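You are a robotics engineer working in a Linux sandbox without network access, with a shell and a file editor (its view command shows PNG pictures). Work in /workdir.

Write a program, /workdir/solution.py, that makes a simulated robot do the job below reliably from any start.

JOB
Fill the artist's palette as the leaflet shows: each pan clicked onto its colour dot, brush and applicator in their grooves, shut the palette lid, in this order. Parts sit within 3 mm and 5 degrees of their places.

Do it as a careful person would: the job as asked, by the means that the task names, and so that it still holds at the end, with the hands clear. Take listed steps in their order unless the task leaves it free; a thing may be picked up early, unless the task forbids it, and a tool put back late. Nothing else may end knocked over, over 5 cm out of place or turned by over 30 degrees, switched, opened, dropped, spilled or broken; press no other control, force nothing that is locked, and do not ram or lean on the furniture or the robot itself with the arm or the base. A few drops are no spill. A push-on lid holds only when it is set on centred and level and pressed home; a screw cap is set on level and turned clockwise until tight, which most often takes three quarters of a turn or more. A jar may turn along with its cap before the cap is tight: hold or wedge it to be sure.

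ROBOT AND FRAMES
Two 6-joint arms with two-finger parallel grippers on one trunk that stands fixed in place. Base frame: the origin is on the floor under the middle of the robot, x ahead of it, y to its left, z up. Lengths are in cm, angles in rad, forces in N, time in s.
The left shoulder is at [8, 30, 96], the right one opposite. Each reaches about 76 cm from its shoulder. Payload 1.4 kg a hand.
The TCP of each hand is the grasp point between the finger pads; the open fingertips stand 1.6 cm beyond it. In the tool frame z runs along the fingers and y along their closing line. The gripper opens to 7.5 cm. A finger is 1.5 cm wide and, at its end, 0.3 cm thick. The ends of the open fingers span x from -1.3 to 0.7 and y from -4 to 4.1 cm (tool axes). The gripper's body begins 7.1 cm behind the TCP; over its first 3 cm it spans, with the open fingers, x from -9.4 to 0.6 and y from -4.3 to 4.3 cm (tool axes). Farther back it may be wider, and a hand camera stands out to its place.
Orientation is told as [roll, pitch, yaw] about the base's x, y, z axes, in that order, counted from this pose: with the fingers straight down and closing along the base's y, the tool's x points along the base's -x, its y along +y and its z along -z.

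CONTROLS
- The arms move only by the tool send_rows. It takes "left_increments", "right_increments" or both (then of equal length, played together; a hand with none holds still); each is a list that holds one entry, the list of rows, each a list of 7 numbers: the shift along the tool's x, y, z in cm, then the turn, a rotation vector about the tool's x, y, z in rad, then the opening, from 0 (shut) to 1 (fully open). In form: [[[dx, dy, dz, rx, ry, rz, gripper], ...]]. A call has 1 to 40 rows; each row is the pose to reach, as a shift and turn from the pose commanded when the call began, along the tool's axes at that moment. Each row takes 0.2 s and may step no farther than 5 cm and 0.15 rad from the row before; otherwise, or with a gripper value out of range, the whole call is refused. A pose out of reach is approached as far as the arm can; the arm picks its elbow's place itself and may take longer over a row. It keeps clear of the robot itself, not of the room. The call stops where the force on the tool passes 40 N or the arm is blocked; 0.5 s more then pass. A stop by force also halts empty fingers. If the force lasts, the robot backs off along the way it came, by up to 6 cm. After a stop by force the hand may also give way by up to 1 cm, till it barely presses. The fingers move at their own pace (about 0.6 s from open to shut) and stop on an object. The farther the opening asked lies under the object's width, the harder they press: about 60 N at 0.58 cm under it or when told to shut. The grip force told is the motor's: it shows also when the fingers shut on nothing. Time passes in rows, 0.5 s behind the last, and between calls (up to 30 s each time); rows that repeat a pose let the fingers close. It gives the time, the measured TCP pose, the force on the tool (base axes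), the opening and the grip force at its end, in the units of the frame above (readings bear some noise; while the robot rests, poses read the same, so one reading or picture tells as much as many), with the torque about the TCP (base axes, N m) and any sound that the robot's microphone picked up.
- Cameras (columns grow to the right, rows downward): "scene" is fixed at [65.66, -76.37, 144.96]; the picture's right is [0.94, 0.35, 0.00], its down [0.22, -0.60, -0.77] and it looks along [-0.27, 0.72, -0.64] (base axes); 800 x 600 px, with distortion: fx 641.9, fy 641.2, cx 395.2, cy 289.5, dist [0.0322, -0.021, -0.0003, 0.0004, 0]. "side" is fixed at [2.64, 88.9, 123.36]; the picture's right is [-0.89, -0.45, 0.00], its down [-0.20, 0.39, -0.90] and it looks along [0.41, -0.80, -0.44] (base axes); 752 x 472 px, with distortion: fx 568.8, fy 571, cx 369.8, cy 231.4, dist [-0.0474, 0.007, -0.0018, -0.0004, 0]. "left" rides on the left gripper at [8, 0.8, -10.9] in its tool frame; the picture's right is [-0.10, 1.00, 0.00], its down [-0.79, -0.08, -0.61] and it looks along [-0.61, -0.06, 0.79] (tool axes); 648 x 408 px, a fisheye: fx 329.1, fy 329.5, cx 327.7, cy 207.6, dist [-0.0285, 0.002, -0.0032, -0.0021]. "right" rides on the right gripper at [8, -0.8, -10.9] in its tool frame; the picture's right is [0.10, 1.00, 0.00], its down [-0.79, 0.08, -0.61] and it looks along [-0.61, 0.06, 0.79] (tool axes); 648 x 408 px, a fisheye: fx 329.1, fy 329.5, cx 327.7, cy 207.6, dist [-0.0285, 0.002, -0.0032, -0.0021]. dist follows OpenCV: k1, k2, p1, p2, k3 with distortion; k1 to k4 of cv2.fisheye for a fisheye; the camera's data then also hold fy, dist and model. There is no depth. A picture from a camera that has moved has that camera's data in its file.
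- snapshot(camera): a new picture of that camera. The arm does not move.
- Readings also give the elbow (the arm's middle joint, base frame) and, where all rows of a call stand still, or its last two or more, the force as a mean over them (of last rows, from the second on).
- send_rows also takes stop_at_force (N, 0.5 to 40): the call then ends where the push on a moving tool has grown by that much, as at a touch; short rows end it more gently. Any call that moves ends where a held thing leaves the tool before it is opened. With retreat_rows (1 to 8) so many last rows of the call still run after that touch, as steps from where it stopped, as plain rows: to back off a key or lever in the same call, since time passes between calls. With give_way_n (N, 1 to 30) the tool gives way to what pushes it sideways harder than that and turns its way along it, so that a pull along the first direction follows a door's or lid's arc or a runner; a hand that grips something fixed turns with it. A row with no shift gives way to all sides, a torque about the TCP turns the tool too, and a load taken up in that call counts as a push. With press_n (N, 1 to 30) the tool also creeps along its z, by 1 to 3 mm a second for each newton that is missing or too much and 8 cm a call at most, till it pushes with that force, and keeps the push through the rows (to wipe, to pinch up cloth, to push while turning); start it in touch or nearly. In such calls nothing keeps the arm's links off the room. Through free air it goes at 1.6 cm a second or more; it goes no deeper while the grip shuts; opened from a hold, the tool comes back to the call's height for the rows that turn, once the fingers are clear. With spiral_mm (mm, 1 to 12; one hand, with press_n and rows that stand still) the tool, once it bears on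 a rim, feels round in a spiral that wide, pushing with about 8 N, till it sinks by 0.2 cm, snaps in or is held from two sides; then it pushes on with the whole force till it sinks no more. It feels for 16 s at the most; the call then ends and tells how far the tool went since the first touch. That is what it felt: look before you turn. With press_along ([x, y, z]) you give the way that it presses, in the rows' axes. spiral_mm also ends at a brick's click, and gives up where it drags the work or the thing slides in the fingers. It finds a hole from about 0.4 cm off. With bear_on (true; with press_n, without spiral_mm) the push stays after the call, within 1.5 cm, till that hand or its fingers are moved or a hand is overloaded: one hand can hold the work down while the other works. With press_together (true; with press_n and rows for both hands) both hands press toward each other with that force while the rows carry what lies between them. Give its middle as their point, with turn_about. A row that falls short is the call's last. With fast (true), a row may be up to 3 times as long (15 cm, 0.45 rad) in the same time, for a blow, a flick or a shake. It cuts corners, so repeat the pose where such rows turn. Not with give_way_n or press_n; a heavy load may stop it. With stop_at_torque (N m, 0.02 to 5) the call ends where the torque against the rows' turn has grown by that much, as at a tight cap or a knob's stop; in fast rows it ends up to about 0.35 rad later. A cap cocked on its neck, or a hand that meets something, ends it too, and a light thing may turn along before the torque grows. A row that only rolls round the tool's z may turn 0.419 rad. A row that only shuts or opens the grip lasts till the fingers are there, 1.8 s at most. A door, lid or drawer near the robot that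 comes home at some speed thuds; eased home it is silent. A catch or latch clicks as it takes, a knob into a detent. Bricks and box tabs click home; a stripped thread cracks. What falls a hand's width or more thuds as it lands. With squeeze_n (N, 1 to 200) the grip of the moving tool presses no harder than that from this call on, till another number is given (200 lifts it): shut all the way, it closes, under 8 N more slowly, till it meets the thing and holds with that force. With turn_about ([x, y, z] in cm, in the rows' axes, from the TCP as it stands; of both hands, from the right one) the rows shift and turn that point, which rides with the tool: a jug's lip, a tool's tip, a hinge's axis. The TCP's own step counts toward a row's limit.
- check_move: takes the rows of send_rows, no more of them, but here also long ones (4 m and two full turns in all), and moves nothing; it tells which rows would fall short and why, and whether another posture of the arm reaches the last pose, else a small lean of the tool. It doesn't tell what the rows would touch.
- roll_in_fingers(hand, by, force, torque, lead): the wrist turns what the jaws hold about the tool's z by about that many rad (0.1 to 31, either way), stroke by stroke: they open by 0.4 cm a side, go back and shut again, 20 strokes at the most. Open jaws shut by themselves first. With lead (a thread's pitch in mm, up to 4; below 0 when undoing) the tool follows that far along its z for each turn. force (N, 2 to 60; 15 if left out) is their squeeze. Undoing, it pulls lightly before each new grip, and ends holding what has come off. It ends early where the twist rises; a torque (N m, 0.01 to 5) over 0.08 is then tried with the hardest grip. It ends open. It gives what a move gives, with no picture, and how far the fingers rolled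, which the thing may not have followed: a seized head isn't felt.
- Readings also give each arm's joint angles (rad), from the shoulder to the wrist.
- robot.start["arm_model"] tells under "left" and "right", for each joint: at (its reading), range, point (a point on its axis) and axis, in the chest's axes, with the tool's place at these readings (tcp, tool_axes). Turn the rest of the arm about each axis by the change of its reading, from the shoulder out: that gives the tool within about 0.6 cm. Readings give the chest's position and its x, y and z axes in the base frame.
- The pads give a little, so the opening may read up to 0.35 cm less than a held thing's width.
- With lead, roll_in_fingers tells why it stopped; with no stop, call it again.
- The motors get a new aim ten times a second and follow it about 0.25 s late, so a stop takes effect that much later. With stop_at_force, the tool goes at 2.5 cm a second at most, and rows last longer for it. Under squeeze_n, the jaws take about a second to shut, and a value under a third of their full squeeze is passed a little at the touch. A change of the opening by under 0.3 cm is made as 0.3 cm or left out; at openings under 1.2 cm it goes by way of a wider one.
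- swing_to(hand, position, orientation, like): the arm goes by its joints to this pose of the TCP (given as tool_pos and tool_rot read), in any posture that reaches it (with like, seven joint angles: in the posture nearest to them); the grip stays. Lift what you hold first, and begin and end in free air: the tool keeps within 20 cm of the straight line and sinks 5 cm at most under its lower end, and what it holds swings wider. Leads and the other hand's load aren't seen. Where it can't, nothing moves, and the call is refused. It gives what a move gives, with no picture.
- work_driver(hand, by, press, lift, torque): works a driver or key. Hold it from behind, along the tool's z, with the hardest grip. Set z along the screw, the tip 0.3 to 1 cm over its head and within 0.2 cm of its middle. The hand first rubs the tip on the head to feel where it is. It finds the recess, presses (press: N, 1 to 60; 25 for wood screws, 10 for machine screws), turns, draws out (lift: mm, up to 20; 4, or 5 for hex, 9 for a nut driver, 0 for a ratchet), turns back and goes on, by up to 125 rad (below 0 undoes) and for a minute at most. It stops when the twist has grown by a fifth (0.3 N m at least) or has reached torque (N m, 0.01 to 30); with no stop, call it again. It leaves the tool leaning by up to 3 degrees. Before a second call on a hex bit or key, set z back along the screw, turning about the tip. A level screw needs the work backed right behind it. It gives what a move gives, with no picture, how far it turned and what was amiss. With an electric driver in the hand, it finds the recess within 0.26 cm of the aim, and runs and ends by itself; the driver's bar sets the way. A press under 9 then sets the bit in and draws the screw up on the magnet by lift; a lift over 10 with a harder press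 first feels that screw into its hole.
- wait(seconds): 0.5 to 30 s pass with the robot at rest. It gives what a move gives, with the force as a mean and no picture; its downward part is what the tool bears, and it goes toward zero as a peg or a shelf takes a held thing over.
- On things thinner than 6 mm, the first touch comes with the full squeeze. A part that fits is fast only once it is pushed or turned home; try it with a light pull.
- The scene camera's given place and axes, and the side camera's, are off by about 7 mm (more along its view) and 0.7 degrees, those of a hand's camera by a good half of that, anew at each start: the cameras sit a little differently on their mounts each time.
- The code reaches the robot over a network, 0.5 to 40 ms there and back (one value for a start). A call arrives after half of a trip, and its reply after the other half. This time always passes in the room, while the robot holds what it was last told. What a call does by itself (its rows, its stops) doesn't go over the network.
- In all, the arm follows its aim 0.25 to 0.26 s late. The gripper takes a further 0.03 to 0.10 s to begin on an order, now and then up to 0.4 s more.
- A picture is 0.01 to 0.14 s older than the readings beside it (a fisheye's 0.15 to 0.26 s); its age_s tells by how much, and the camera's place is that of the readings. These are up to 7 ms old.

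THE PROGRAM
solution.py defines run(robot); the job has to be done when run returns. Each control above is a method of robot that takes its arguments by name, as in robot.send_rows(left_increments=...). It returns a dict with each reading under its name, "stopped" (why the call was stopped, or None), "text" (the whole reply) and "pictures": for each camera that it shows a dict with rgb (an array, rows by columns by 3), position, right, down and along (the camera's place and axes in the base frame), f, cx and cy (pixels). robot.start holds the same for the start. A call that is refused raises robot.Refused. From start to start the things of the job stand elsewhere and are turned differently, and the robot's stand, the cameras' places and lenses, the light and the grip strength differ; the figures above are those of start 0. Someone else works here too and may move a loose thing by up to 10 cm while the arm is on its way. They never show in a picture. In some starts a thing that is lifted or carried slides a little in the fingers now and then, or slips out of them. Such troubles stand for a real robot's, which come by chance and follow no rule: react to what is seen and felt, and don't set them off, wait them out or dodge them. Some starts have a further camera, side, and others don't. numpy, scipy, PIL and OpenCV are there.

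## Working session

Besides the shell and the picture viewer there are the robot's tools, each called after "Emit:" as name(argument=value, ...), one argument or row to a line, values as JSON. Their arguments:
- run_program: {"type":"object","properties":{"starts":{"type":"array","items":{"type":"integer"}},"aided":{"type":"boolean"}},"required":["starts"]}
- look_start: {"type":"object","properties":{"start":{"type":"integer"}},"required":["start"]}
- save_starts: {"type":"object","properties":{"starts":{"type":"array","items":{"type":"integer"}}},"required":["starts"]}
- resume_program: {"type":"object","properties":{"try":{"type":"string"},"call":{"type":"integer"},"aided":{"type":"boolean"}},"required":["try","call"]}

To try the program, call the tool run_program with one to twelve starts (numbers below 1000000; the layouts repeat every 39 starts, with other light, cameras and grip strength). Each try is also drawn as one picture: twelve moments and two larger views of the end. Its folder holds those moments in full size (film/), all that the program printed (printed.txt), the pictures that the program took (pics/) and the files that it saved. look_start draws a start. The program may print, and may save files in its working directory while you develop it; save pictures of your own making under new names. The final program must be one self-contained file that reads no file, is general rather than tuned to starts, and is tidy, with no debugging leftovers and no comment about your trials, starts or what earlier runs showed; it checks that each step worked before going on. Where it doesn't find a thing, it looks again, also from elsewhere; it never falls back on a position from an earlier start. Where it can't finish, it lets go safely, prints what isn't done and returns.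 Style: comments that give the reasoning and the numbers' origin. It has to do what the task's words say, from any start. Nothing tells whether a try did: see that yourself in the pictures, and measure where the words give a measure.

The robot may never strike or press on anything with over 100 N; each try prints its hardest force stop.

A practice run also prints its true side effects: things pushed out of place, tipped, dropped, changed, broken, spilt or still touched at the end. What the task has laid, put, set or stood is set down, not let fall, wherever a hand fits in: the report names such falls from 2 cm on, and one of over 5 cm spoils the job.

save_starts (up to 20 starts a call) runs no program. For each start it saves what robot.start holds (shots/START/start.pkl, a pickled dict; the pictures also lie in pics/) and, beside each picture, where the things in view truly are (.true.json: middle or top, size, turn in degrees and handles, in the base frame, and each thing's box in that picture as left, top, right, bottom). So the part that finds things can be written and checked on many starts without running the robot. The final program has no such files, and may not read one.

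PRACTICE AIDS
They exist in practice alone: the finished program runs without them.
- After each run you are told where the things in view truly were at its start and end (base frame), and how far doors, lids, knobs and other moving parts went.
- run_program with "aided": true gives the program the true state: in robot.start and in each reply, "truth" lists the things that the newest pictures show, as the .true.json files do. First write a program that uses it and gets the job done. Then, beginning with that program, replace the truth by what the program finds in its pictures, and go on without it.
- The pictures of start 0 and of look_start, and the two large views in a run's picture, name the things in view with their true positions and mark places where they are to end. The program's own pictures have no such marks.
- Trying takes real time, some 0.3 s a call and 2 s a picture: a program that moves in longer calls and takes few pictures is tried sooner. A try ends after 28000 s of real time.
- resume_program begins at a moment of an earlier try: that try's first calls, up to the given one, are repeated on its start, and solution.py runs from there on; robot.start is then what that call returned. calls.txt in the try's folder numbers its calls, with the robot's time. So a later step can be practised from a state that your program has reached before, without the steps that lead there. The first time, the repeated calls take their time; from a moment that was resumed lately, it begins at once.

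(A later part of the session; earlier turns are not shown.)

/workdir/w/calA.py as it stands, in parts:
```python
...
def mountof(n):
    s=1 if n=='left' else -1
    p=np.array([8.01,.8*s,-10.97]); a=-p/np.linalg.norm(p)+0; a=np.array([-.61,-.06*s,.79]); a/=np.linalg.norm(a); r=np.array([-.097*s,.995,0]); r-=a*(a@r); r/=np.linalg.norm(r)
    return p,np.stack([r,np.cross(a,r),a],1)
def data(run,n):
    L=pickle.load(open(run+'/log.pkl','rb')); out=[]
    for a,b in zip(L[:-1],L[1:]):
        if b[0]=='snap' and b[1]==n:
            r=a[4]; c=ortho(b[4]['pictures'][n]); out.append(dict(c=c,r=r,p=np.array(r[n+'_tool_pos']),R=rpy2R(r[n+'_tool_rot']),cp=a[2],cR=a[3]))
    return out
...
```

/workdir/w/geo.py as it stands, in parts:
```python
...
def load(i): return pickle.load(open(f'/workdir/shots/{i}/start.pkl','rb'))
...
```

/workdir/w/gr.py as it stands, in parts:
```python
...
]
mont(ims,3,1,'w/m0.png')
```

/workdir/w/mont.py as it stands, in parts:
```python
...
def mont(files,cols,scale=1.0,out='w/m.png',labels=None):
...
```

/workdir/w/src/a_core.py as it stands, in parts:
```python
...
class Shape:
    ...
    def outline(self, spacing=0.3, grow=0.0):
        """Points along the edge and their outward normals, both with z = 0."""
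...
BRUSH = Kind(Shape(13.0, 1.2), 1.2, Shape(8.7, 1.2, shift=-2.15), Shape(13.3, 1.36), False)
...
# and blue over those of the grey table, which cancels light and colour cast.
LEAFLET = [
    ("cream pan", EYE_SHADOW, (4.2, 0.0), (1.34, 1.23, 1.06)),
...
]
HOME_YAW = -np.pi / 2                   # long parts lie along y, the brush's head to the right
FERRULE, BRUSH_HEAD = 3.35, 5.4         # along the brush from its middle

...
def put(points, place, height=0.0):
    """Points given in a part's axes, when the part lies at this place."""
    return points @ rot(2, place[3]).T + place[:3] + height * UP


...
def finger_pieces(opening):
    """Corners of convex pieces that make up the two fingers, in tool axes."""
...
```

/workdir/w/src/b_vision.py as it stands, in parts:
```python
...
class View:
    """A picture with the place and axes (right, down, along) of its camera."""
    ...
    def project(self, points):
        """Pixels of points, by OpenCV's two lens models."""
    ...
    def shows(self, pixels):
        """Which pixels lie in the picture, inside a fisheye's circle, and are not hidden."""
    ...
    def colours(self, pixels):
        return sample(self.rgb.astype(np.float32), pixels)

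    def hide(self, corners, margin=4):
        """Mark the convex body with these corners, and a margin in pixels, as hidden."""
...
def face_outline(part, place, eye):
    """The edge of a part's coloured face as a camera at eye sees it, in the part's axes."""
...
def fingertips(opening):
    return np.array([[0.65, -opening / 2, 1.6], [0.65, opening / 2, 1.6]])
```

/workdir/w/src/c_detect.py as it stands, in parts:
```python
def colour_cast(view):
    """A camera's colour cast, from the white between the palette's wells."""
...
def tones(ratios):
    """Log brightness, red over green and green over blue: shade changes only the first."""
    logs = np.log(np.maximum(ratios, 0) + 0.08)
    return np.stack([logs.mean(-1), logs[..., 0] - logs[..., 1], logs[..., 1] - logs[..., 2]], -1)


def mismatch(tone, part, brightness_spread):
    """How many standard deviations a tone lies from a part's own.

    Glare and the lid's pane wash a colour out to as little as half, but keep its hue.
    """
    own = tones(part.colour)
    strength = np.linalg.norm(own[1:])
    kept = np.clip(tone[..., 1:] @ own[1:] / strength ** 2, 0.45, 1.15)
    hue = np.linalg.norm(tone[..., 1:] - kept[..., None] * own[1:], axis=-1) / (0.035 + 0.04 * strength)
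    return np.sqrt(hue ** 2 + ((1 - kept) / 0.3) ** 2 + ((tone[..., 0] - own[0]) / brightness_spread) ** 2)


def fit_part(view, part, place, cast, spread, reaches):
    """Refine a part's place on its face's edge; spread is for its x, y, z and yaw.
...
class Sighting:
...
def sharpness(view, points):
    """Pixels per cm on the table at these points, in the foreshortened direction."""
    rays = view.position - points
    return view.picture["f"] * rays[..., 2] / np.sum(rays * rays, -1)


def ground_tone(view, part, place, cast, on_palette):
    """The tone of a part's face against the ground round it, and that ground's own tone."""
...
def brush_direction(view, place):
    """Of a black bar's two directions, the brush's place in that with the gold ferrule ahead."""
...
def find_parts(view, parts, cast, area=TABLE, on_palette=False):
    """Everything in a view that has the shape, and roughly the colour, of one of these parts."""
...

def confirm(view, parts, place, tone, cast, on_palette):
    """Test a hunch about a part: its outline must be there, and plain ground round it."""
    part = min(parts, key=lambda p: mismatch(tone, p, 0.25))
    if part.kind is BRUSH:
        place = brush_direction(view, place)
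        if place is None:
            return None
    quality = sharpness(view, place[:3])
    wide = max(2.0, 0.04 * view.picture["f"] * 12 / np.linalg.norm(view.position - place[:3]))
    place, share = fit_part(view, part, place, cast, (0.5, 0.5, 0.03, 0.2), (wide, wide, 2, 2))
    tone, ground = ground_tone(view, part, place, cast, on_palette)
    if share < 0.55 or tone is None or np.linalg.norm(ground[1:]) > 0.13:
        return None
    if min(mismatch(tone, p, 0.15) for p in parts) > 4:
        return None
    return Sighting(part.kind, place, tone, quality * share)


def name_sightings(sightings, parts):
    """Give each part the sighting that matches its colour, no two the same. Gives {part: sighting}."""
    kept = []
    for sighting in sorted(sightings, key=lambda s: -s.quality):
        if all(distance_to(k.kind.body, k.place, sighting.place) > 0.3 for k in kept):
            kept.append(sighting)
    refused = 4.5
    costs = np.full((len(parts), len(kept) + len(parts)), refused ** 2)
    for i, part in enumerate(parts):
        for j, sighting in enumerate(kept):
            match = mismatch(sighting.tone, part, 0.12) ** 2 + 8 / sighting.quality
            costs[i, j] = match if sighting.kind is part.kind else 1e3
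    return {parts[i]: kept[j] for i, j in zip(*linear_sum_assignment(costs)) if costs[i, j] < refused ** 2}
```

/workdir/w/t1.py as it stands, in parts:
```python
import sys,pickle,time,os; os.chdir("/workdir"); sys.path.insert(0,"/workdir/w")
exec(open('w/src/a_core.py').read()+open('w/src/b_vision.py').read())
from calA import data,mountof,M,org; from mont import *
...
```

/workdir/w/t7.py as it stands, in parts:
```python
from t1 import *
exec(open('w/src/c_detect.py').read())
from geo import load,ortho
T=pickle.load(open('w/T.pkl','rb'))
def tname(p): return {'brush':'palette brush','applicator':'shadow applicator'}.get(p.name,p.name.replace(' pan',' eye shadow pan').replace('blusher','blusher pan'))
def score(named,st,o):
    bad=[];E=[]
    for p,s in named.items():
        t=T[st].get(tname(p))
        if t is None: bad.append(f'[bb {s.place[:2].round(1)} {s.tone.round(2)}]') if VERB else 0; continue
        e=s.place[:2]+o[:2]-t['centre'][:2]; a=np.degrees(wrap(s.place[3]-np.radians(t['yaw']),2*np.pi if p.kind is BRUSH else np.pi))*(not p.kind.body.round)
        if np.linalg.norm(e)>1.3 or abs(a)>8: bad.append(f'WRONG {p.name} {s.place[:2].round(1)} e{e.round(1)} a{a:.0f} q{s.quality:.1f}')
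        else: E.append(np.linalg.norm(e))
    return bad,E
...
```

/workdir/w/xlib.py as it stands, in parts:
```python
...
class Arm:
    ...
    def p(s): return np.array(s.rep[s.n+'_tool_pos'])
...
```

View /workdir/start0/pics/000_scene.png

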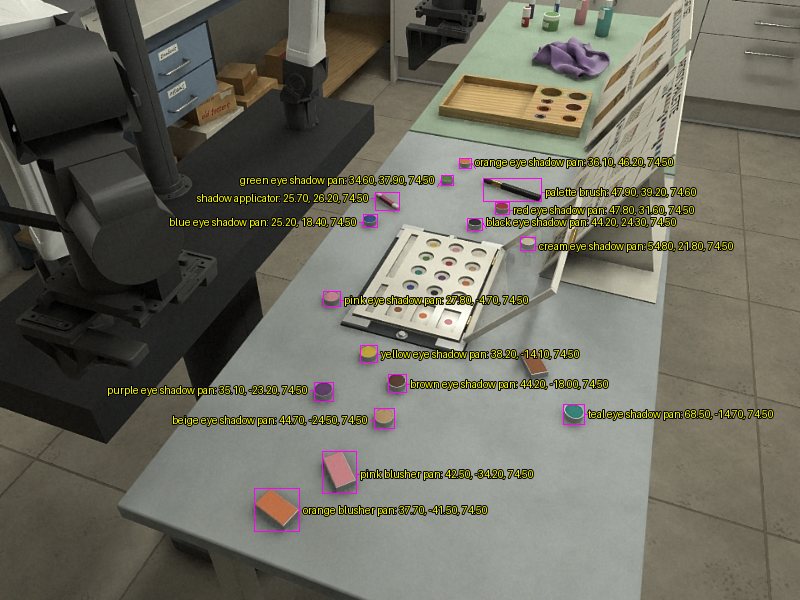

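```bash
cd /workdir; cat > w/t8.py <<'E'
from t7 import *
R=pickle.load(open('w/t1.pkl','rb'))
def views(st,n):
    res,tips=R[st,n]; Ds=data(f'runs/005_start{st}',n); mp,mR=mountof(n); e=View(Ds[0]['c'],mp,mR).project(fingertips(7.5)); out=[]
    for r in res:
        if r['share']<.74: continue
        d=Ds[r['k']]; t=View(d['c'],mp,mR)
        for pc in finger_pieces(d['r'][n+'_opening']): t.hide(pc,6)
        h=cv2.warpAffine(t.hidden,np.c_[np.eye(2),(tips-e).mean(0)],t.hidden.shape[::-1]); h[300:]=1
        out.append((r['k'],View(d['c'],*r['view'],h)))
    return out
if __name__=='__main__':
  for st in (0,9,22):
    o=org(st); al=[]
    for n in('left','right'):
        txt=''; V=views(st,n); cast=np.median([colour_cast(v) for k,v in V],0); t0=time.time()
        for k,v in V:
            f=find_parts(v,parts,cast); al+=f; nm=name_sightings(f,parts); bad,E=score(nm,st,o)
            vis=[p for p in parts if tname(p) in T[st] and v.shows(v.project(np.array(T[st][tname(p)]['centre'])-o)) and sharpness(v,np.array(T[st][tname(p)]['centre'])-o)>4]
            txt+=f'[{k}: {len(f)}/{len(nm)} e{max(E,default=0):.1f} {" ".join(bad)} {"".join("-"+p.name for p in vis if p not in nm)}] '
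        print(st,n,f'{(time.time()-t0)/len(V):.2f}s',txt)
    nm=name_sightings(al,parts); bad,E=score(nm,st,o); print('|| miss',[p.name for p in parts if p not in nm],bad,flush=True)
E
python w/t8.py
```

```text
0 left 0.37s [0: 5/5 e0.1 WRONG brown pan [-15.1 -17.4] e[-16.1  15.4] a0 q2.7 ] [1: 7/5 e0.1 WRONG brush [  8.2 -14.8] e[  3.6 -39.3] a104 q2.3 ] [2: 8/8 e0.1  -black pan] [3: 4/4 e0.2  -cream pan-pink pan-black pan-brush] [4: 7/6 e0.2  -purple pan] [5: 2/2 e0.1  ] [6: 6/6 e0.1 WRONG brown pan [-7.  29.7] e[-8.  62.4] a0 q2.4 WRONG black pan [ 3.4 24.1] e[ 2.4 14.6] a-0 q2.7 -brush-applicator] [7: 3/3 e0.1  -applicator] [8: 3/3 e0.2 WRONG brown pan [-8.3 20.7] e[-9.2 53.4] a0 q2.0 -cream pan] [9: 2/2 e0.1  ] [10: 2/2 e0.1 WRONG black pan [ -4.8 -26.7] e[ -5.8 -36.2] a-0 q2.1 ] [11: 8/8 e0.1 WRONG red pan [28.6  4.8] e[ 24. -12.] a-0 q1.6 -brown pan] [12: 4/4 e0.2  ] [13: 7/6 e0.2  ] [14: 4/3 e0.1  ] [15: 2/2 e0.1  -applicator] [16: 5/5 e0.2 WRONG brown pan [-7.2 28.9] e[-8.1 61.6] a0 q2.0 -red pan] [17: 0/0 e0.0  -yellow pan] [18: 7/7 e0.1 WRONG applicator [24.3 19.2] e[41.9  7.7] a59 q2.0 -purple pan] [19: 5/5 e0.1 WRONG brown pan [ 2.3 15.6] e[ 1.4 48.3] a0 q3.2 ] [20: 8/6 e0.1  ] [21: 1/1 e0.1  ] [25: 6/6 e0.3  ] [26: 3/3 e0.1 WRONG brown pan [ 16.3 -19.3] e[15.3 13.4] a0 q2.2 -black pan-brush] [29: 4/4 e0.5 WRONG green pan [-10.   23.1] e[-1.4 -0. ] a0 q7.1 -orange pan] 
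0 right 0.36s [0: 2/2 e0.1 WRONG brown pan [1.2 7.6] e[ 0.2 40.4] a0 q2.4 ] [1: 1/1 e0.0  ] [2: 9/7 e0.1 WRONG black pan [ 3.1 15.5] e[2.2 5.9] a-0 q2.3 -blue pan] [3: 7/7 e0.2 WRONG brown pan [ -3. -46.] e[ -4.  -13.3] a0 q1.5 ] [4: 6/6 e0.2  ] [5: 4/4 e0.2 WRONG brown pan [0.1 7.9] e[-0.9 40.7] a0 q2.6 WRONG black pan [ 3.4 14.8] e[2.5 5.2] a-0 q2.1 -blue pan-applicator] [6: 4/4 e0.2 WRONG brown pan [ 4.3 14.9] e[ 3.4 47.7] a0 q2.1 -cream pan-black pan] [7: 7/7 e0.2  -brown pan-red pan] [8: 7/5 e0.2  ] [9: 3/3 e0.1  ] [10: 5/3 e0.1 WRONG brown pan [ 2.8 14.8] e[ 1.9 47.5] a0 q2.4 ] [11: 3/3 e0.1 WRONG brown pan [ 4.  14.8] e[ 3.  47.5] a0 q1.9 -blue pan] [12: 8/7 e0.1 WRONG green pan [  0.2 -37.5] e[  8.8 -60.7] a0 q3.0 ] [13: 8/8 e0.3 WRONG black pan [ 23.3 -29.2] e[ 22.4 -38.7] a-0 q2.5 -purple pan] [14: 4/4 e0.1 WRONG brown pan [ 22.9 -28.7] e[21.9  4.1] a0 q2.0 -blue pan-applicator] [15: 5/4 e0.2  -blue pan] [16: 2/2 e0.0  ] [17: 2/1 e0.1  -black pan-blue pan-applicator] [18: 3/3 e0.1  -black pan-applicator] [19: 4/4 e0.2 WRONG brush [ 8.4 -5.5] e[  3.7 -30. ] a-76 q2.1 ] [20: 12/8 e0.2  ] [21: 2/2 e0.1 WRONG brown pan [ 2.9 15.2] e[ 1.9 48. ] a0 q2.5 -black pan-green pan] [22: 3/3 e0.1  -brown pan-teal pan] [23: 5/5 e0.1 WRONG black pan [ 23.8 -30.2] e[ 22.8 -39.8] a-0 q2.5 -teal pan] 
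|| miss [] []
9 left 0.34s [0: 10/8 e0.2 WRONG brown pan [-1.2 18.3] e[-10.7  58.8] a-0 q2.4 -green pan] [1: 5/5 e0.1 WRONG brown pan [ -2.5 -27.7] e[-12.   12.9] a-0 q2.3 ] [2: 7/6 e0.1 WRONG brown pan [  6.9 -31. ] e[-2.6  9.5] a-0 q3.6 WRONG black pan [-17.7  -0. ] e[-17.2 -20. ] a0 q2.7 ] [3: 1/1 e0.1  ] [4: 6/6 e0.2 WRONG applicator [22.3 17.9] e[16.7  3.7] a31 q1.8 -green pan] [5: 2/2 e0.1  -red pan-brush-applicator] [6: 5/4 e0.1 WRONG brown pan [  8.  -29.6] e[-1.4 10.9] a-0 q2.6 ] [7: 2/2 e0.1  ] [8: 3/3 e0.1  ] [9: 3/3 e0.1  ] [10: 4/4 e0.1  -pink blusher] [11: 2/2 e0.1  ] [12: 9/7 e0.2 WRONG brown pan [ 14.1 -30.9] e[4.6 9.6] a-0 q2.5 ] [13: 3/3 e0.2  ] [14: 1/1 e0.1  ] [15: 5/5 e0.1  ] [16: 2/2 e0.1  ] [17: 2/2 e0.1  ] [19: 4/4 e0.1  -green pan-applicator] [20: 0/0 e0.0  -beige pan-purple pan] [21: 2/2 e0.1  -red pan-applicator] [23: 5/5 e0.2  -brush-applicator] [26: 3/3 e0.1  -red pan-black pan-green pan] [28: 4/4 e0.1  -orange pan-brush-applicator] 
9 right 0.38s [0: 4/2 e0.1 WRONG red pan [ 4.8 13.1] e[8.6 3.9] a-0 q1.9 ] [1: 6/6 e0.1 WRONG brown pan [-16.3  24.2] e[-25.8  64.8] a-0 q1.8 -purple pan-green pan] [2: 3/3 e0.0 WRONG brown pan [-11.6   7.6] e[-21.   48.1] a-0 q1.8 WRONG black pan [-8.6 12.5] e[-8.  -7.5] a0 q2.1 ] [3: 8/7 e0.2  ] [4: 7/7 e0.2 WRONG brown pan [-16.8  23.9] e[-26.2  64.5] a-0 q1.9 WRONG black pan [-9.2 13.2] e[-8.7 -6.8] a0 q2.3 -purple pan] [5: 6/6 e0.2  -red pan-applicator] [6: 8/7 e0.3 WRONG brown pan [ 13.1 -44.8] e[ 3.6 -4.2] a-0 q2.2 -purple pan-black pan-green pan] [7: 6/4 e0.1  -beige pan] [8: 6/6 e0.2 WRONG brown pan [  7.2 -30.1] e[-2.2 10.5] a-0 q2.3 ] [9: 5/5 e0.1 WRONG brown pan [ 14.8 -30.7] e[5.4 9.9] a-0 q2.8 -purple pan-applicator] [10: 8/7 e0.2 WRONG applicator [24.4 15.9] e[18.8  1.6] a11 q2.2 ] [11: 6/6 e0.2 WRONG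 brown pan [-11.7   8. ] e[-21.2  48.6] a-0 q3.5 WRONG black pan [-8.7 12.8] e[-8.1 -7.2] a0 q2.6 ] [12: 5/5 e0.3  -purple pan] [13: 2/2 e0.1  ] [14: 13/11 e0.3  -green pan] [15: 7/7 e0.1  -green pan-applicator] [16: 3/3 e0.1  -green pan] [17: 5/5 e0.2 WRONG black pan [-12.2   8.2] e[-11.7 -11.8] a0 q2.8 -purple pan] [18: 4/4 e0.2  -orange blusher] [19: 6/6 e0.1 WRONG brown pan [  6.8 -47.5] e[-2.7 -6.9] a-0 q2.2 ] [20: 3/3 e0.1  ] [21: 5/5 e0.1  -red pan-green pan] [22: 5/5 e0.1 WRONG brown pan [-17.8  -0.1] e[-27.3  40.4] a-0 q1.6 -yellow pan-teal pan-orange blusher] [25: 3/3 e0.2  -brown pan-purple pan] [26: 3/3 e0.5  -brown pan-purple pan] [28: 5/5 e0.2  -teal pan] 
|| miss [] []
22 left 0.41s [0: 1/1 e0.0  -brush] [1: 8/5 e0.1 WRONG brown pan [-11.6 -35.1] e[6.7 1.1] a-0 q2.6 ] [2: 6/4 e0.1  ] [3: 3/3 e0.1 WRONG brown pan [-2.8  7.5] e[15.6 43.8] a-0 q3.8 ] [4: 1/1 e0.0  -brush] [5: 4/4 e0.1 WRONG brown pan [8.3 8. ] e[26.6 44.3] a-0 q2.6 -red pan-brush] [6: 2/2 e0.1  -red pan-brush] [7: 2/2 e0.0  ] [8: 4/4 e0.1  ] [9: 4/4 e0.1 WRONG brown pan [-11.6  26.6] e[ 6.7 62.8] a-0 q2.7 -teal pan-applicator] [10: 5/5 e0.1  ] [11: 3/3 e0.1  -brush] [12: 5/5 e0.1 WRONG brown pan [-14.5 -14.1] e[ 3.8 22.1] a-0 q3.6 ] [13: 6/5 e0.2 WRONG brown pan [-11.4  26.8] e[ 6.9 63.1] a-0 q2.6 -brush-applicator] [14: 4/4 e0.1 WRONG brown pan [-14.8 -13.9] e[ 3.6 22.4] a-0 q3.4 ] [15: 2/2 e0.1  -red pan-applicator] [16: 5/4 e0.1 WRONG brown pan [-11.7 -31. ] e[6.6 5.3] a-0 q2.1 ] [17: 3/2 e0.1 WRONG brown pan [-10.3 -35.1] e[8.1 1.1] a-0 q2.6 -orange blusher] [18: 3/3 e0.1  ] [19: 4/4 e0.1  -pink blusher] [20: 3/3 e0.1  -pink blusher] [21: 6/6 e0.1 WRONG brown pan [8.2 7. ] e[26.5 43.2] a-0 q2.5 -pink blusher] [28: 4/4 e0.1  -brush] [29: 6/5 e0.1  ] 
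22 right 0.36s [0: 6/5 e0.2 WRONG brown pan [-12.5   6.5] e[ 5.9 42.8] a-0 q2.1 ] [1: 5/5 e0.1 WRONG brown pan [26.3  2.6] e[44.6 38.8] a-0 q1.7 WRONG blue pan [8.9 7.3] e[ 20.3 -21.5] a-0 q2.7 -black pan-pink blusher] [2: 3/3 e0.2  -brown pan-purple pan] [3: 2/2 e0.1  ] [4: 3/3 e0.1  -beige pan-teal pan-brush] [5: 2/2 e0.1  ] [6: 4/4 e0.1 WRONG black pan [-2.4  7.2] e[-12.8  -1.1] a-0 q3.0 ] [7: 3/3 e0.1  -brown pan] [8: 2/2 e0.2  ] [9: 2/2 e0.2  ] [10: 4/4 e0.1  -brown pan] [11: 2/2 e0.0  -pink blusher] [12: 6/6 e0.2 WRONG black pan [-2.   7.2] e[-12.4  -1.1] a-0 q2.0 ] [13: 4/4 e0.1  -orange pan] [14: 4/2 e0.0  -brown pan-pink blusher] [15: 2/2 e0.1  -brown pan-pink blusher] [16: 5/4 e0.1  ] [17: 5/3 e0.2 WRONG red pan [-15.3  19.1] e[-13.2   9.9] a0 q1.7 -cream pan-teal pan] [18: 6/6 e0.2 WRONG beige pan [-10.8 -54.4] e[  4.3 -38.7] a0 q2.4 -brown pan-purple pan] [19: 4/4 e0.2  ] [20: 1/1 e0.1  -red pan] [21: 6/4 e0.2 WRONG brown pan [26.6  0.8] e[44.9 37. ] a-0 q1.9 -black pan] [26: 4/4 e0.1  ] [27: 2/2 e0.1  ] [29: 9/9 e0.4 WRONG black pan [-13.9   6.7] e[-24.2  -1.6] a-0 q1.5 ] 
|| miss ['applicator'] []
```

```bash
cd /workdir; cat > w/t9.py <<'E'
from t8 import *
def crop(v,place,kind,r=34):
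    u=v.project(place[:3]+.6*UP); im=cv2.getRectSubPix(v.rgb[...,::-1].copy(),(2*r,2*r),tuple(map(float,u))); k=2
    im=cv2.resize(im,None,fx=k,fy=k,interpolation=cv2.INTER_CUBIC)
    for p in (v.project(put(kind.face.outline(.5)[0],place,kind.height))-u+r)*k: cv2.circle(im,tuple(np.round(p).astype(int)),1,(0,0,255),-1)
    return im
FP=[];MS=[];fl=[];ml=[]
for st in (0,9,22):
    o=org(st)
    tr={p:np.r_[np.array(T[st][tname(p)]['centre'][:2])-o[:2],TABLE_Z,np.radians(T[st][tname(p)]['yaw'])] for p in parts if tname(p) in T[st]}
    for n in('left','right'):
        V=views(st,n); cast=np.median([colour_cast(v) for k,v in V],0)
        for k,v in V[::2]:
            f=find_parts(v,parts,cast)
            for s in f:
                if not any(p.kind is s.kind and np.linalg.norm(t[:2]-s.place[:2])<1 for p,t in tr.items()) and s.kind is not BLUSHER: FP.append(crop(v,s.place,s.kind)); fl.append(f'{s.quality:.1f}')
            for p,t in tr.items():
                if v.shows(v.project(t[:3]+UP)) and sharpness(v,t[:3])>4.5 and not any(p.kind is s.kind and np.linalg.norm(t[:2]-s.place[:2])<1 for s in f): MS.append(crop(v,t,p.kind)); ml.append(f'{p.name[:6]} {sharpness(v,t[:3]):.0f}')
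print(len(FP),len(MS)); mont(FP[:40],10,1,'w/m0.png',fl); mont(MS[:50],10,1,'w/m1.png',ml)
E
python w/t9.py
```

```text
68 52
```

View /workdir/w/m0.png

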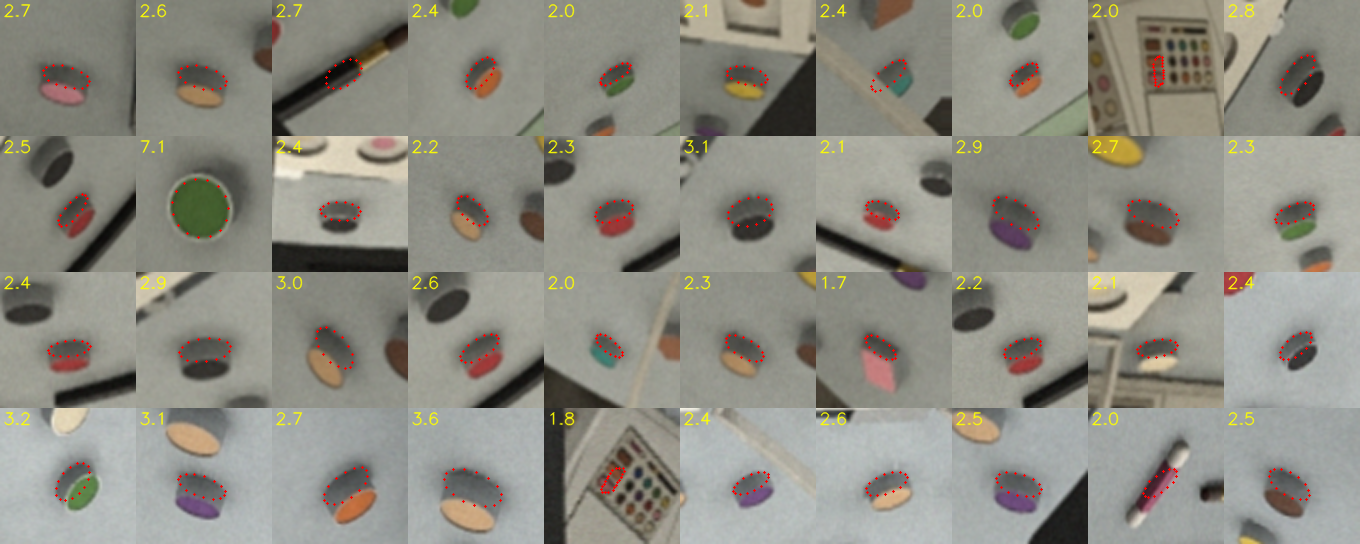

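View /workdir/w/m1.png

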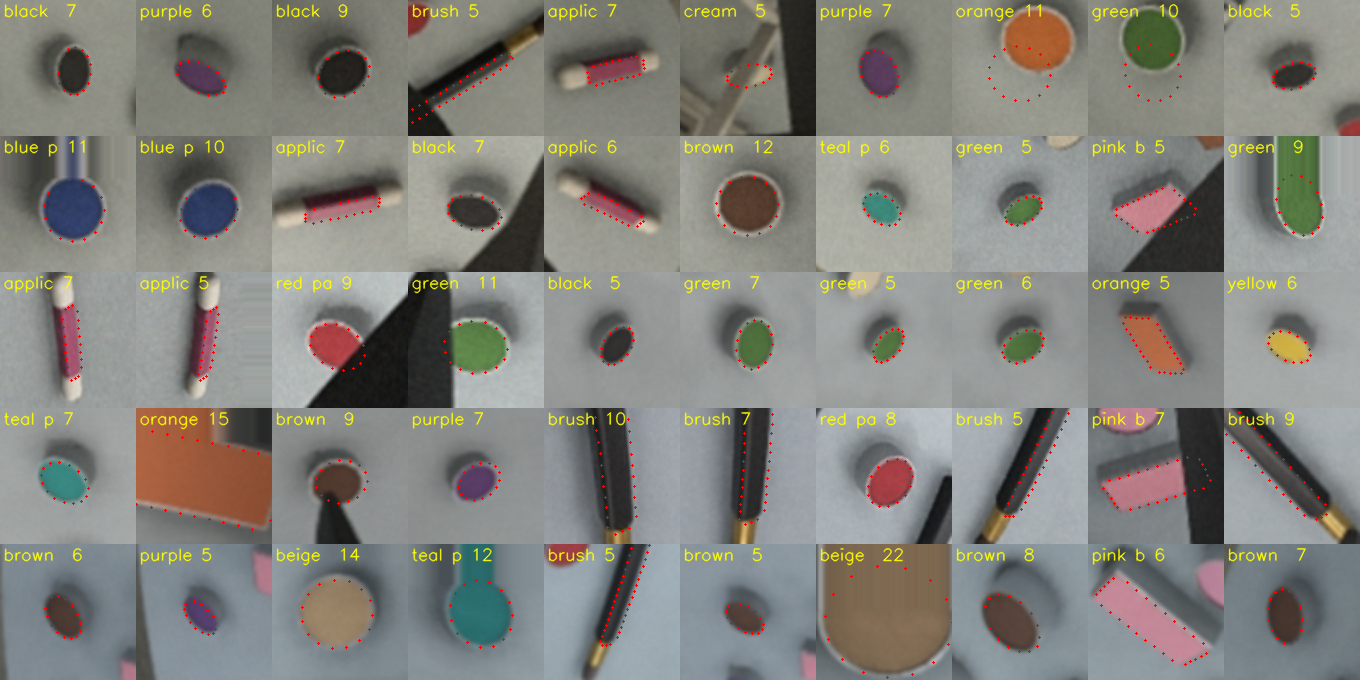

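```bash
cd /workdir; cat > w/t10.py <<'E'
from t8 import *
S={p:[] for p in parts}
for st in (0,9,22):
    o=org(st)
    tr={p:np.r_[np.array(T[st][tname(p)]['centre'][:2])-o[:2],TABLE_Z,np.radians(T[st][tname(p)]['yaw'])] for p in parts if tname(p) in T[st]}
    for n in('left','right'):
        V=views(st,n); cast=np.median([colour_cast(v) for k,v in V],0)
        for k,v in V:
            f=find_parts(v,parts[12:15],cast)
            for s in f:
                if all(np.linalg.norm(t[:2]-s.place[:2])>1.5 for t in tr.values()): S[parts[14]].append(np.r_[s.tone,0,0,0,0,st])
            for p,t in tr.items():
                if v.shows(v.project(put(p.kind.body.outline(.5,.3)[0],t,1))).all() and sharpness(v,t[:3])>4.5:
                    pl,sh=fit_part(v,p,t,cast,(.5,.5,.03,.2),(4,4,2,2)); tone,g=ground_tone(v,p,pl,cast,False)
                    S[p].append(np.r_[tone,mismatch(tone,p,.15),sh,np.linalg.norm(g[1:]),np.linalg.norm(pl[:2]-t[:2]),st])
for p,a in S.items():
    a=np.array(a); print(f'{p.name:15s}{len(a):3d} own',tones(p.colour),'med',np.median(a[:,:3],0),'sd',a[:,:3].std(0),'mis',np.percentile(a[:,3],[50,90]),'share',np.percentile(a[:,4],[10,50]),'g',a[:,5].max().round(2),'e',np.percentile(a[:,6],[50,90]))
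E
python w/t10.py
```

```text
cream pan       31 own [0.25 0.08 0.14] med [0.25 0.09 0.14] sd [0.06 0.01 0.01] mis [0.49 0.63] share [0.8 0.9] g 0.03 e [0.04 0.11]
beige pan       37 own [0.03 0.19 0.23] med [0.   0.22 0.25] sd [0.04 0.01 0.01] mis [0.48 0.79] share [0.72 0.83] g 0.03 e [0.09 0.14]
orange pan      28 own [-0.26  0.52  0.48] med [-0.33  0.55  0.51] sd [0.09 0.1  0.1 ] mis [0.53 1.09] share [0.6  0.82] g 0.02 e [0.09 0.14]
brown pan       21 own [-0.61  0.27  0.14] med [-0.64  0.31  0.17] sd [0.05 0.01 0.01] mis [0.65 0.93] share [0.43 0.67] g 0.03 e [0.1  0.15]
pink pan        45 own [ 0.12  0.35 -0.09] med [ 0.11  0.39 -0.1 ] sd [0.05 0.02 0.01] mis [0.44 0.68] share [0.8  0.93] g 0.03 e [0.07 0.09]
red pan         32 own [-0.52  0.87 -0.04] med [-0.53  0.89 -0.04] sd [0.02 0.01 0.01] mis [0.2  0.36] share [0.6  0.77] g 0.03 e [0.06 0.12]
purple pan      12 own [-0.38  0.32 -0.39] med [-0.41  0.35 -0.44] sd [0.03 0.01 0.01] mis [0.43 0.5 ] share [0.5  0.58] g 0.03 e [0.11 0.23]
black pan       29 own [-0.91  0.05  0.03] med [-0.92  0.04  0.01] sd [0.05 0.01 0.01] mis [1.09 1.78] share [0.6  0.93] g 0.02 e [0.08 0.16]
yellow pan      23 own [-0.04  0.16  0.79] med [-0.08  0.18  0.87] sd [0.02 0.01 0.02] mis [0.47 0.63] share [0.67 0.8 ] g 0.03 e [0.1  0.14]
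green pan       14 own [-0.44 -0.26  0.51] med [-0.5  -0.28  0.52] sd [0.12 0.07 0.13] mis [0.5  0.62] share [0.48 0.57] g 0.02 e [0.09 0.17]
teal pan        13 own [-0.33 -0.65  0.03] med [-0.42 -0.73  0.03] sd [0.04 0.01 0.01] mis [0.7  1.08] share [0.47 0.67] g 0.02 e [0.09 0.11]
blue pan        11 own [-0.43 -0.2  -0.46] med [-0.5  -0.21 -0.49] sd [0.05 0.01 0.01] mis [0.55 0.81] share [0.43 0.6 ] g 0.02 e [0.1  0.16]
pink blusher    11 own [ 0.17  0.38 -0.06] med [ 0.13  0.41 -0.06] sd [0.02 0.12 0.02] mis [0.58 2.12] share [0.91 0.95] g 0.33 e [0.06 0.16]
orange blusher  13 own [-0.03  0.46  0.34] med [-0.15  0.44  0.27] sd [0.06 0.05 0.04] mis [1.12 1.25] share [0.7  0.89] g 0.04 e [0.05 0.07]
brown blusher   42 own [-0.39  0.41  0.25] med [-0.35  0.39  0.27] sd [0.03 0.03 0.04] mis [0. 0.] share [0. 0.] g 0.0 e [0. 0.]
brush           10 own [-1.08  0.03  0.03] med [-0.9   0.04  0.01] sd [0.1  0.01 0.01] mis [1.88 2.46] share [0.34 0.48] g 0.02 e [0.21 0.25]
applicator      15 own [-0.33  0.77 -0.31] med [-0.2   0.55 -0.21] sd [0.04 0.08 0.04] mis [1.27 2.1 ] share [0.48 0.5 ] g 0.02 e [0.11 0.15]
```

```bash
cd /workdir; python - <<'E'
import re
s=open('w/src/a_core.py').read()
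a=s.index('LEAFLET = ['); b=s.index(']\nHOME_YAW')
import numpy as np
med={'cream pan':(.25,.09,.14),'beige pan':(0,.22,.25),'orange pan':(-.32,.55,.51),'brown pan':(-.63,.30,.165),'pink pan':(.11,.38,-.1),'red pan':(-.53,.89,-.04),'purple pan':(-.40,.345,-.43),'black pan':(-.92,.04,.015),'yellow pan':(-.07,.175,.85),'green pan':(-.49,-.28,.52),'teal pan':(-.40,-.72,.03),'blue pan':(-.48,-.21,-.485),'pink blusher':(.14,.40,-.06),'orange blusher':(-.10,.46,.31),'brown blusher':(-.36,.40,.27),'brush':(-.95,.04,.01),'applicator':(-.23,.60,-.23)}
L=s[a:b]
for k,(m,rg,gb) in med.items():
    g=m-(rg-gb)/3; c=np.exp([g+rg,g,g-gb])-.08
    L=re.sub(r'(\("%s", \w+, \([^)]*\), )\([^)]*\)'%k,lambda x:x.group(1)+'(%.2f, %.2f, %.2f)'%tuple(c),L)
open('w/src/a_core.py','w').write(s[:a]+L+s[b:]); print(L)
s=open('w/src/c_detect.py').read()
s=s.replace('''    kept = np.clip(tone[..., 1:] @ own[1:] / strength ** 2, 0.45, 1.15)
    hue = np.linalg.norm(tone[..., 1:] - kept[..., None] * own[1:], axis=-1) / (0.035 + 0.04 * strength)
    return np.sqrt(hue ** 2 + ((1 - kept) / 0.3) ** 2 + ((tone[..., 0] - own[0]) / brightness_spread) ** 2)
''','''    kept = np.clip(tone[..., 1:] @ own[1:] / (strength ** 2 + 1e-9), 0.6, 1.15) if strength > 0.1 else np.ones(1)[0]
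    hue = np.linalg.norm(tone[..., 1:] - np.multiply.outer(kept, own[1:]), axis=-1) / (0.025 + 0.04 * strength)
    return np.sqrt(hue ** 2 + ((1 - kept) / 0.2) ** 2 + ((tone[..., 0] - own[0]) / brightness_spread) ** 2)
''')
a=s.index('def confirm('); b=s.index('def name_sightings')
s=s[:a]+'''def face_share(view, part, place):
    """The share of a face's edge with the face's own colour just inside, and another just outside."""
    points, normals = face_outline(part, place, view.position)
    inside, outside = (view.project(put(points + d * normals, place)) for d in (-0.35, 0.35))
    shown = view.shows(inside) & view.shows(outside)
    if shown.sum() < 8:
        return 0.0
    inside, outside = (tones(view.colours(p)[shown] / 150) for p in (inside, outside))
    # A stick's top and sides are lit differently, so brightness says less there.
    weights = [0.6 if part.kind.pan else 0.3, 1, 1]
    inside, outside = (np.linalg.norm((t - np.median(inside, 0)) * weights, axis=1) for t in (inside, outside))
    return np.sum((inside < 0.6 * np.median(outside)) & (outside > 0.45 * np.median(outside))) / len(points)


def confirm(view, parts, place, tone, cast, on_palette):
    """Test a hunch about a part: its outline must be there, and plain ground round it."""
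    part = min(parts, key=lambda p: mismatch(tone, p, 0.25))
    if part.kind is BRUSH:
        place = brush_direction(view, place)
        if place is None:
            return None
    quality = sharpness(view, place[:3])
    wide = max(2.0, 0.04 * view.picture["f"] * 12 / np.linalg.norm(view.position - place[:3]))
    place, _ = fit_part(view, part, place, cast, (0.5, 0.5, 0.03, 0.2), (wide, wide, 2, 2))
    share = face_share(view, part, place)
    tone, ground = ground_tone(view, part, place, cast, on_palette)
    if share < 0.6 or tone is None or np.linalg.norm(ground[1:]) > 0.1:
        return None
    if min(mismatch(tone, p, 0.12) for p in parts) > 3.3:
        return None
    return Sighting(part.kind, place, tone, quality * share)


'''+s[b:]
open('w/src/c_detect.py','w').write(s)
E
python w/t9.py
```

```text
LEAFLET = [
    ("cream pan", EYE_SHADOW, (4.2, 0.0), (1.35, 1.23, 1.06)),
    ("beige pan", EYE_SHADOW, (4.2, -4.2), (1.18, 0.93, 0.71)),
    ("orange pan", EYE_SHADOW, (4.2, -8.4), (1.16, 0.64, 0.35)),
    ("brown pan", EYE_SHADOW, (4.2, -12.6), (0.61, 0.43, 0.35)),
    ("pink pan", EYE_SHADOW, (0.0, 0.0), (1.31, 0.87, 0.97)),
    ("red pan", EYE_SHADOW, (0.0, -4.2), (0.97, 0.35, 0.37)),
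    ("purple pan", EYE_SHADOW, (0.0, -8.4), (0.65, 0.44, 0.72)),
    ("black pan", EYE_SHADOW, (0.0, -12.6), (0.33, 0.32, 0.31)),
    ("yellow pan", EYE_SHADOW, (-4.2, 0.0), (1.31, 1.09, 0.42)),
    ("green pan", EYE_SHADOW, (-4.2, -4.2), (0.52, 0.72, 0.40)),
    ("teal pan", EYE_SHADOW, (-4.2, -8.4), (0.34, 0.78, 0.76)),
    ("blue pan", EYE_SHADOW, (-4.2, -12.6), (0.38, 0.48, 0.84)),
    ("pink blusher", BLUSHER, (4.2, -18.5), (1.39, 0.91, 0.97)),
    ("orange blusher", BLUSHER, (0.0, -18.5), (1.28, 0.78, 0.55)),
    ("brown blusher", BLUSHER, (-4.2, -18.5), (0.92, 0.59, 0.43)),
    ("brush", BRUSH, (-8.19, -5.3), (0.32, 0.30, 0.30)),
    ("applicator", APPLICATOR, (-8.19, -17.5), (1.02, 0.52, 0.68)),

46 25
```

```bash
cd /workdir; python -c "
import sys; sys.path.insert(0,'w')
from mont import *
mont(['w/m0.png','w/m1.png'],1,1,'w/m.png')"
```

```text
(no output)
```

View /workdir/w/m.png

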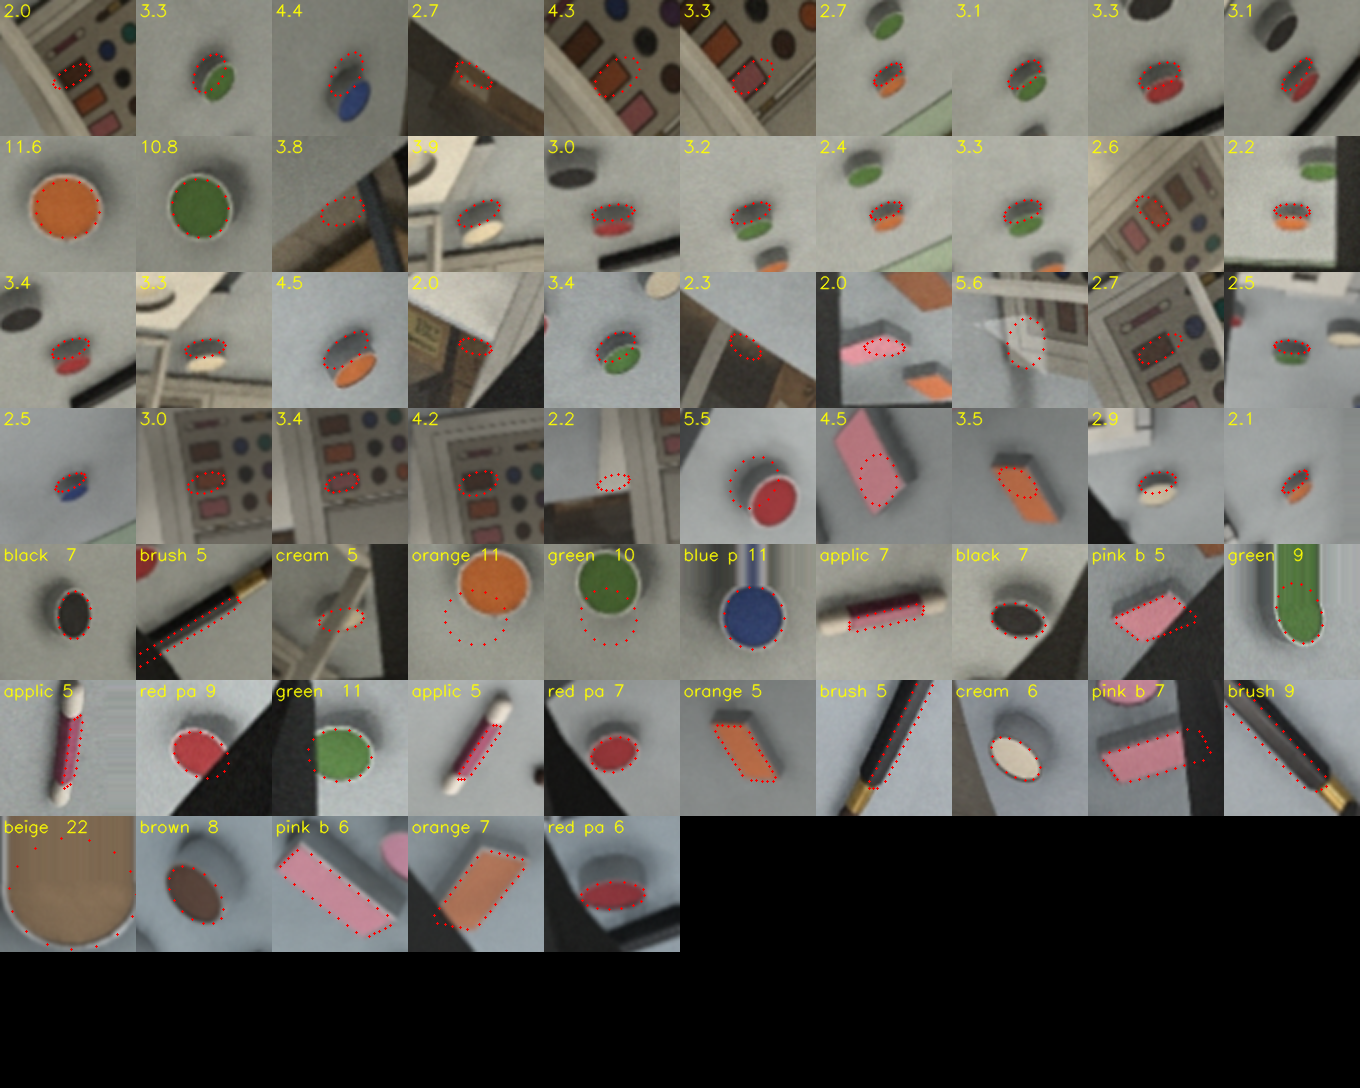

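```bash
cd /workdir; cat w/x8.py; echo ------; cat w/x7.py; echo -----; cat w/kin0.py; cat runs/010_start9/calls.txt | head -5; ls runs/010_start9; python - <<'E'
import pickle
s=pickle.load(open('shots/3/start.pkl','rb'))
print({k:v for k,v in s.items() if k not in('pictures','arm_model','text')})
print({k:v for k,v in s['pictures']['left'].items() if k!='rgb'})
E
```

```text
def run(robot):
    B=BASE['left']; L=Arm(robot,'left'); rng=np.random.default_rng(0)
    def rows(ps,R,hold):
        rr=[[*map(float,L.cR.T@(p-L.cp)),0,0,0,.5] for p in ps]; rr+=[rr[-1]]*hold
        rep=robot.send_rows(left_increments=[rr]); L.cp=ps[-1].copy(); L.rep=rep; return L.p-L.cp
    for P,R in (([38,15,84],att(0.)),([57,20,84],att(-.2,.45))):
        P=np.array(P,float); L.go(P+[0,0,2],R,g=.5)
        for name,v,n in (('diag slow',[0,.8,1.2],6),('diag fast',[0,.8,1.2],2),('vert slow',[0,0,1.2],6),('dither',None,0)):
            E=[];D=[];W=[]
            for k in range(8):
                T=P+np.r_[rng.uniform(-.2,.2,2),0]
                if v is None:
                    q=ik(T,R,B); ps=[]; rr=[]
                    for i,a in enumerate(np.linspace(1,0,12)):
                        p2,R2=fk(q+np.radians([.6,.8,-.8,.8,.7,.7])*a*(-1)**i,B)
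                        rr+=[[*map(float,L.cR.T@(p2-L.cp)),*map(float,Rot.from_matrix(L.cR.T@R2).as_rotvec()),.5]]*2
                    L.rep=robot.send_rows(left_increments=[rr]); L.cp=T.copy(); e=L.p-T
                else:
                    v=np.array(v); e=rows([T+v]*3+[T+v*(1-i/n) for i in range(1,n+1)],R,2)
                E.append(e); L.rep=robot.wait(seconds=.5); W.append(L.p-L.cp-e)
                D.append(rows([T-[0,0,.2*i] for i in (1,2,3)],R,2)-e)
            say(name,'err mean',np.mean(E,0).round(2),'sd',np.std(E,0).round(3),'| wait rms',np.sqrt(np.mean(np.square(W),0)).round(3),'| descent mean',np.mean(D,0).round(2),'sd',np.std(D,0).round(3))
------
def run(robot):
    o=np.array([38.25,14.75,75.4]); off=np.radians([0.22,1.96,-1.82,1.96,-1.31,1.98]); B=BASE['left']
    robot.start=robot.wait(seconds=.5)
    L=Arm(robot,'left')
    def true(): return fk(ik(L.p,L.R,B)+off,B)
    def go(p,R,**k):
        p2,R2=fk(ik(np.array(p,float),R,B)-off,B); rep=L.go(p2,R2,**k)
        if rep.get('heard'): say('HEARD',rep['heard'])
        return rep
    R=att(0.)
    def tr():
        rep=robot.snapshot(camera='scene')
        say([(t['name'][:6],t['centre'],t['tilt'],t['foot_top_z']) for t in rep['truth'] if t['name'][:3] in('red','gre','cre')])
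    for w in ([38.4,10.7],[34.2,10.7],[38.4,14.9]):
        go([*w,81],R,g=0); go([*w,78.2],R)
        for dz in np.arange(0,9,1.):
            go([*w,77.5-dz],R,step=1,tag='push'); say('    true',true()[0].round(2))
            if dz%2==0: tr()
        go([*w,81],R,step=2); tr(); snap(robot,'left')
    save()
-----
import numpy as np
def rot(axis,a):
    a=np.asarray(a,float); c,s=np.cos(a),np.sin(a); M=np.zeros(a.shape+(3,3)); i,j=(axis+1)%3,(axis+2)%3
    M[...,axis,axis]=1; M[...,i,i]=M[...,j,j]=c; M[...,j,i]=s; M[...,i,j]=-s
    return M
DOWN=np.diag([-1.,1,-1])
def att(yaw,tilt=0.,roll=0.): return rot(2,yaw)@rot(1,-np.asarray(tilt))@rot(0,roll)@DOWN
WR=np.array([-4.4,0,-16.63])
LO=np.array([-2.5,-1.5,0.5,-1.536,-1.536,-2.059]); HI=np.array([2.5,2.05,3.05,1.536,1.536,2.059])
def fk(q,base):
    q=np.asarray(q); h=q[...,0]; a1=q[...,1]; a2=a1+q[...,2]-.24; a3=a1+q[...,2]+q[...,3]
    r=2+26.4*np.sin(a1)+25.22*np.sin(a2)+7.4*np.sin(a3); z=26.4*np.cos(a1)+25.22*np.cos(a2)+7.4*np.cos(a3)
    R=rot(2,h)@rot(1,a3)@rot(0,q[...,4])@rot(2,q[...,5])
    return base+np.stack([r*np.cos(h),r*np.sin(h),z],-1)-R@WR,R
def ik(p,R,base):
    W=p+R@WR-base; h=np.arctan2(W[...,1],W[...,0]); M=rot(2,-h)@R
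    a3=np.arctan2(M[...,0,2],M[...,2,2])%(2*np.pi); b=-np.arcsin(np.clip(M[...,1,2],-1,1)); c=np.arctan2(M[...,1,0],M[...,1,1])
    r=np.hypot(W[...,0],W[...,1])-2-7.4*np.sin(a3); z=W[...,2]-7.4*np.cos(a3)
    e=np.arccos(np.clip((r*r+z*z-26.4**2-25.22**2)/(2*26.4*25.22),-1,1))
    a1=np.arctan2(r,z)-np.arctan2(25.22*np.sin(e),26.4+25.22*np.cos(e))
    return np.stack([h,a1,e+.24,a3-a1-e-.24,b,c],-1)
BASE={'left':np.array([6.,30,96]),'right':np.array([6.,-30,96])}
1 1.8 s send_rows
2 4.5 s send_rows
3 5.5 s wait
4 7.0 s send_rows
5 9.8 s send_rows
calls.txt
dev.txt
film
film.png
pics
printed.txt
solution.py
{'stopped': None, 'clock': 0.0, 'left_tool_pos': [26.72, 28.95, 103.26], 'left_tool_rot': [-0.005, 0.0, -0.002], 'left_contact_force': [-0.1, -0.5, 0.3], 'left_torque': [0.01, 0.01, 0.0], 'left_opening': 7.49, 'left_finger_force': 0.1, 'left_joint angles': [0.038, -0.059, 0.0, 1.674, 1.529, 1.566, 0.038], 'left_elbow': [6.41, 29.99, 122.41], 'right_tool_pos': [39.73, -30.18, 88.39], 'right_tool_rot': [-0.003, 0.0, 0.0], 'right_contact_force': [0.1, 0.6, -0.4], 'right_torque': [0.01, 0.06, -0.03], 'right_opening': 7.49, 'right_finger_force': 0.1, 'right_joint angles': [-0.003, 0.469, 0.0, 1.628, 1.044, 1.574, -0.003], 'right_elbow': [19.9, -30.0, 119.5], 'chest position': [0.01, 0.0, 96.02], 'chest axes': [[1.0, 0.0, 0.0], [0.0, 1.0, 0.0], [0.0, 0.0, 1.0]]}
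{'position': array([ 18.72,  29.76, 114.27]), 'right': array([ 0.0986,  0.9951, -0.0049]), 'down': array([ 0.7867, -0.0749,  0.6126]), 'along': array([ 0.6093, -0.0643, -0.7903]), 'f': 329.1, 'cx': 327.7, 'cy': 207.6, 'fy': 329.5, 'dist': array([-0.0285,  0.002 , -0.0032, -0.0021]), 'model': 'fisheye', 'age_s': 0.219}
```

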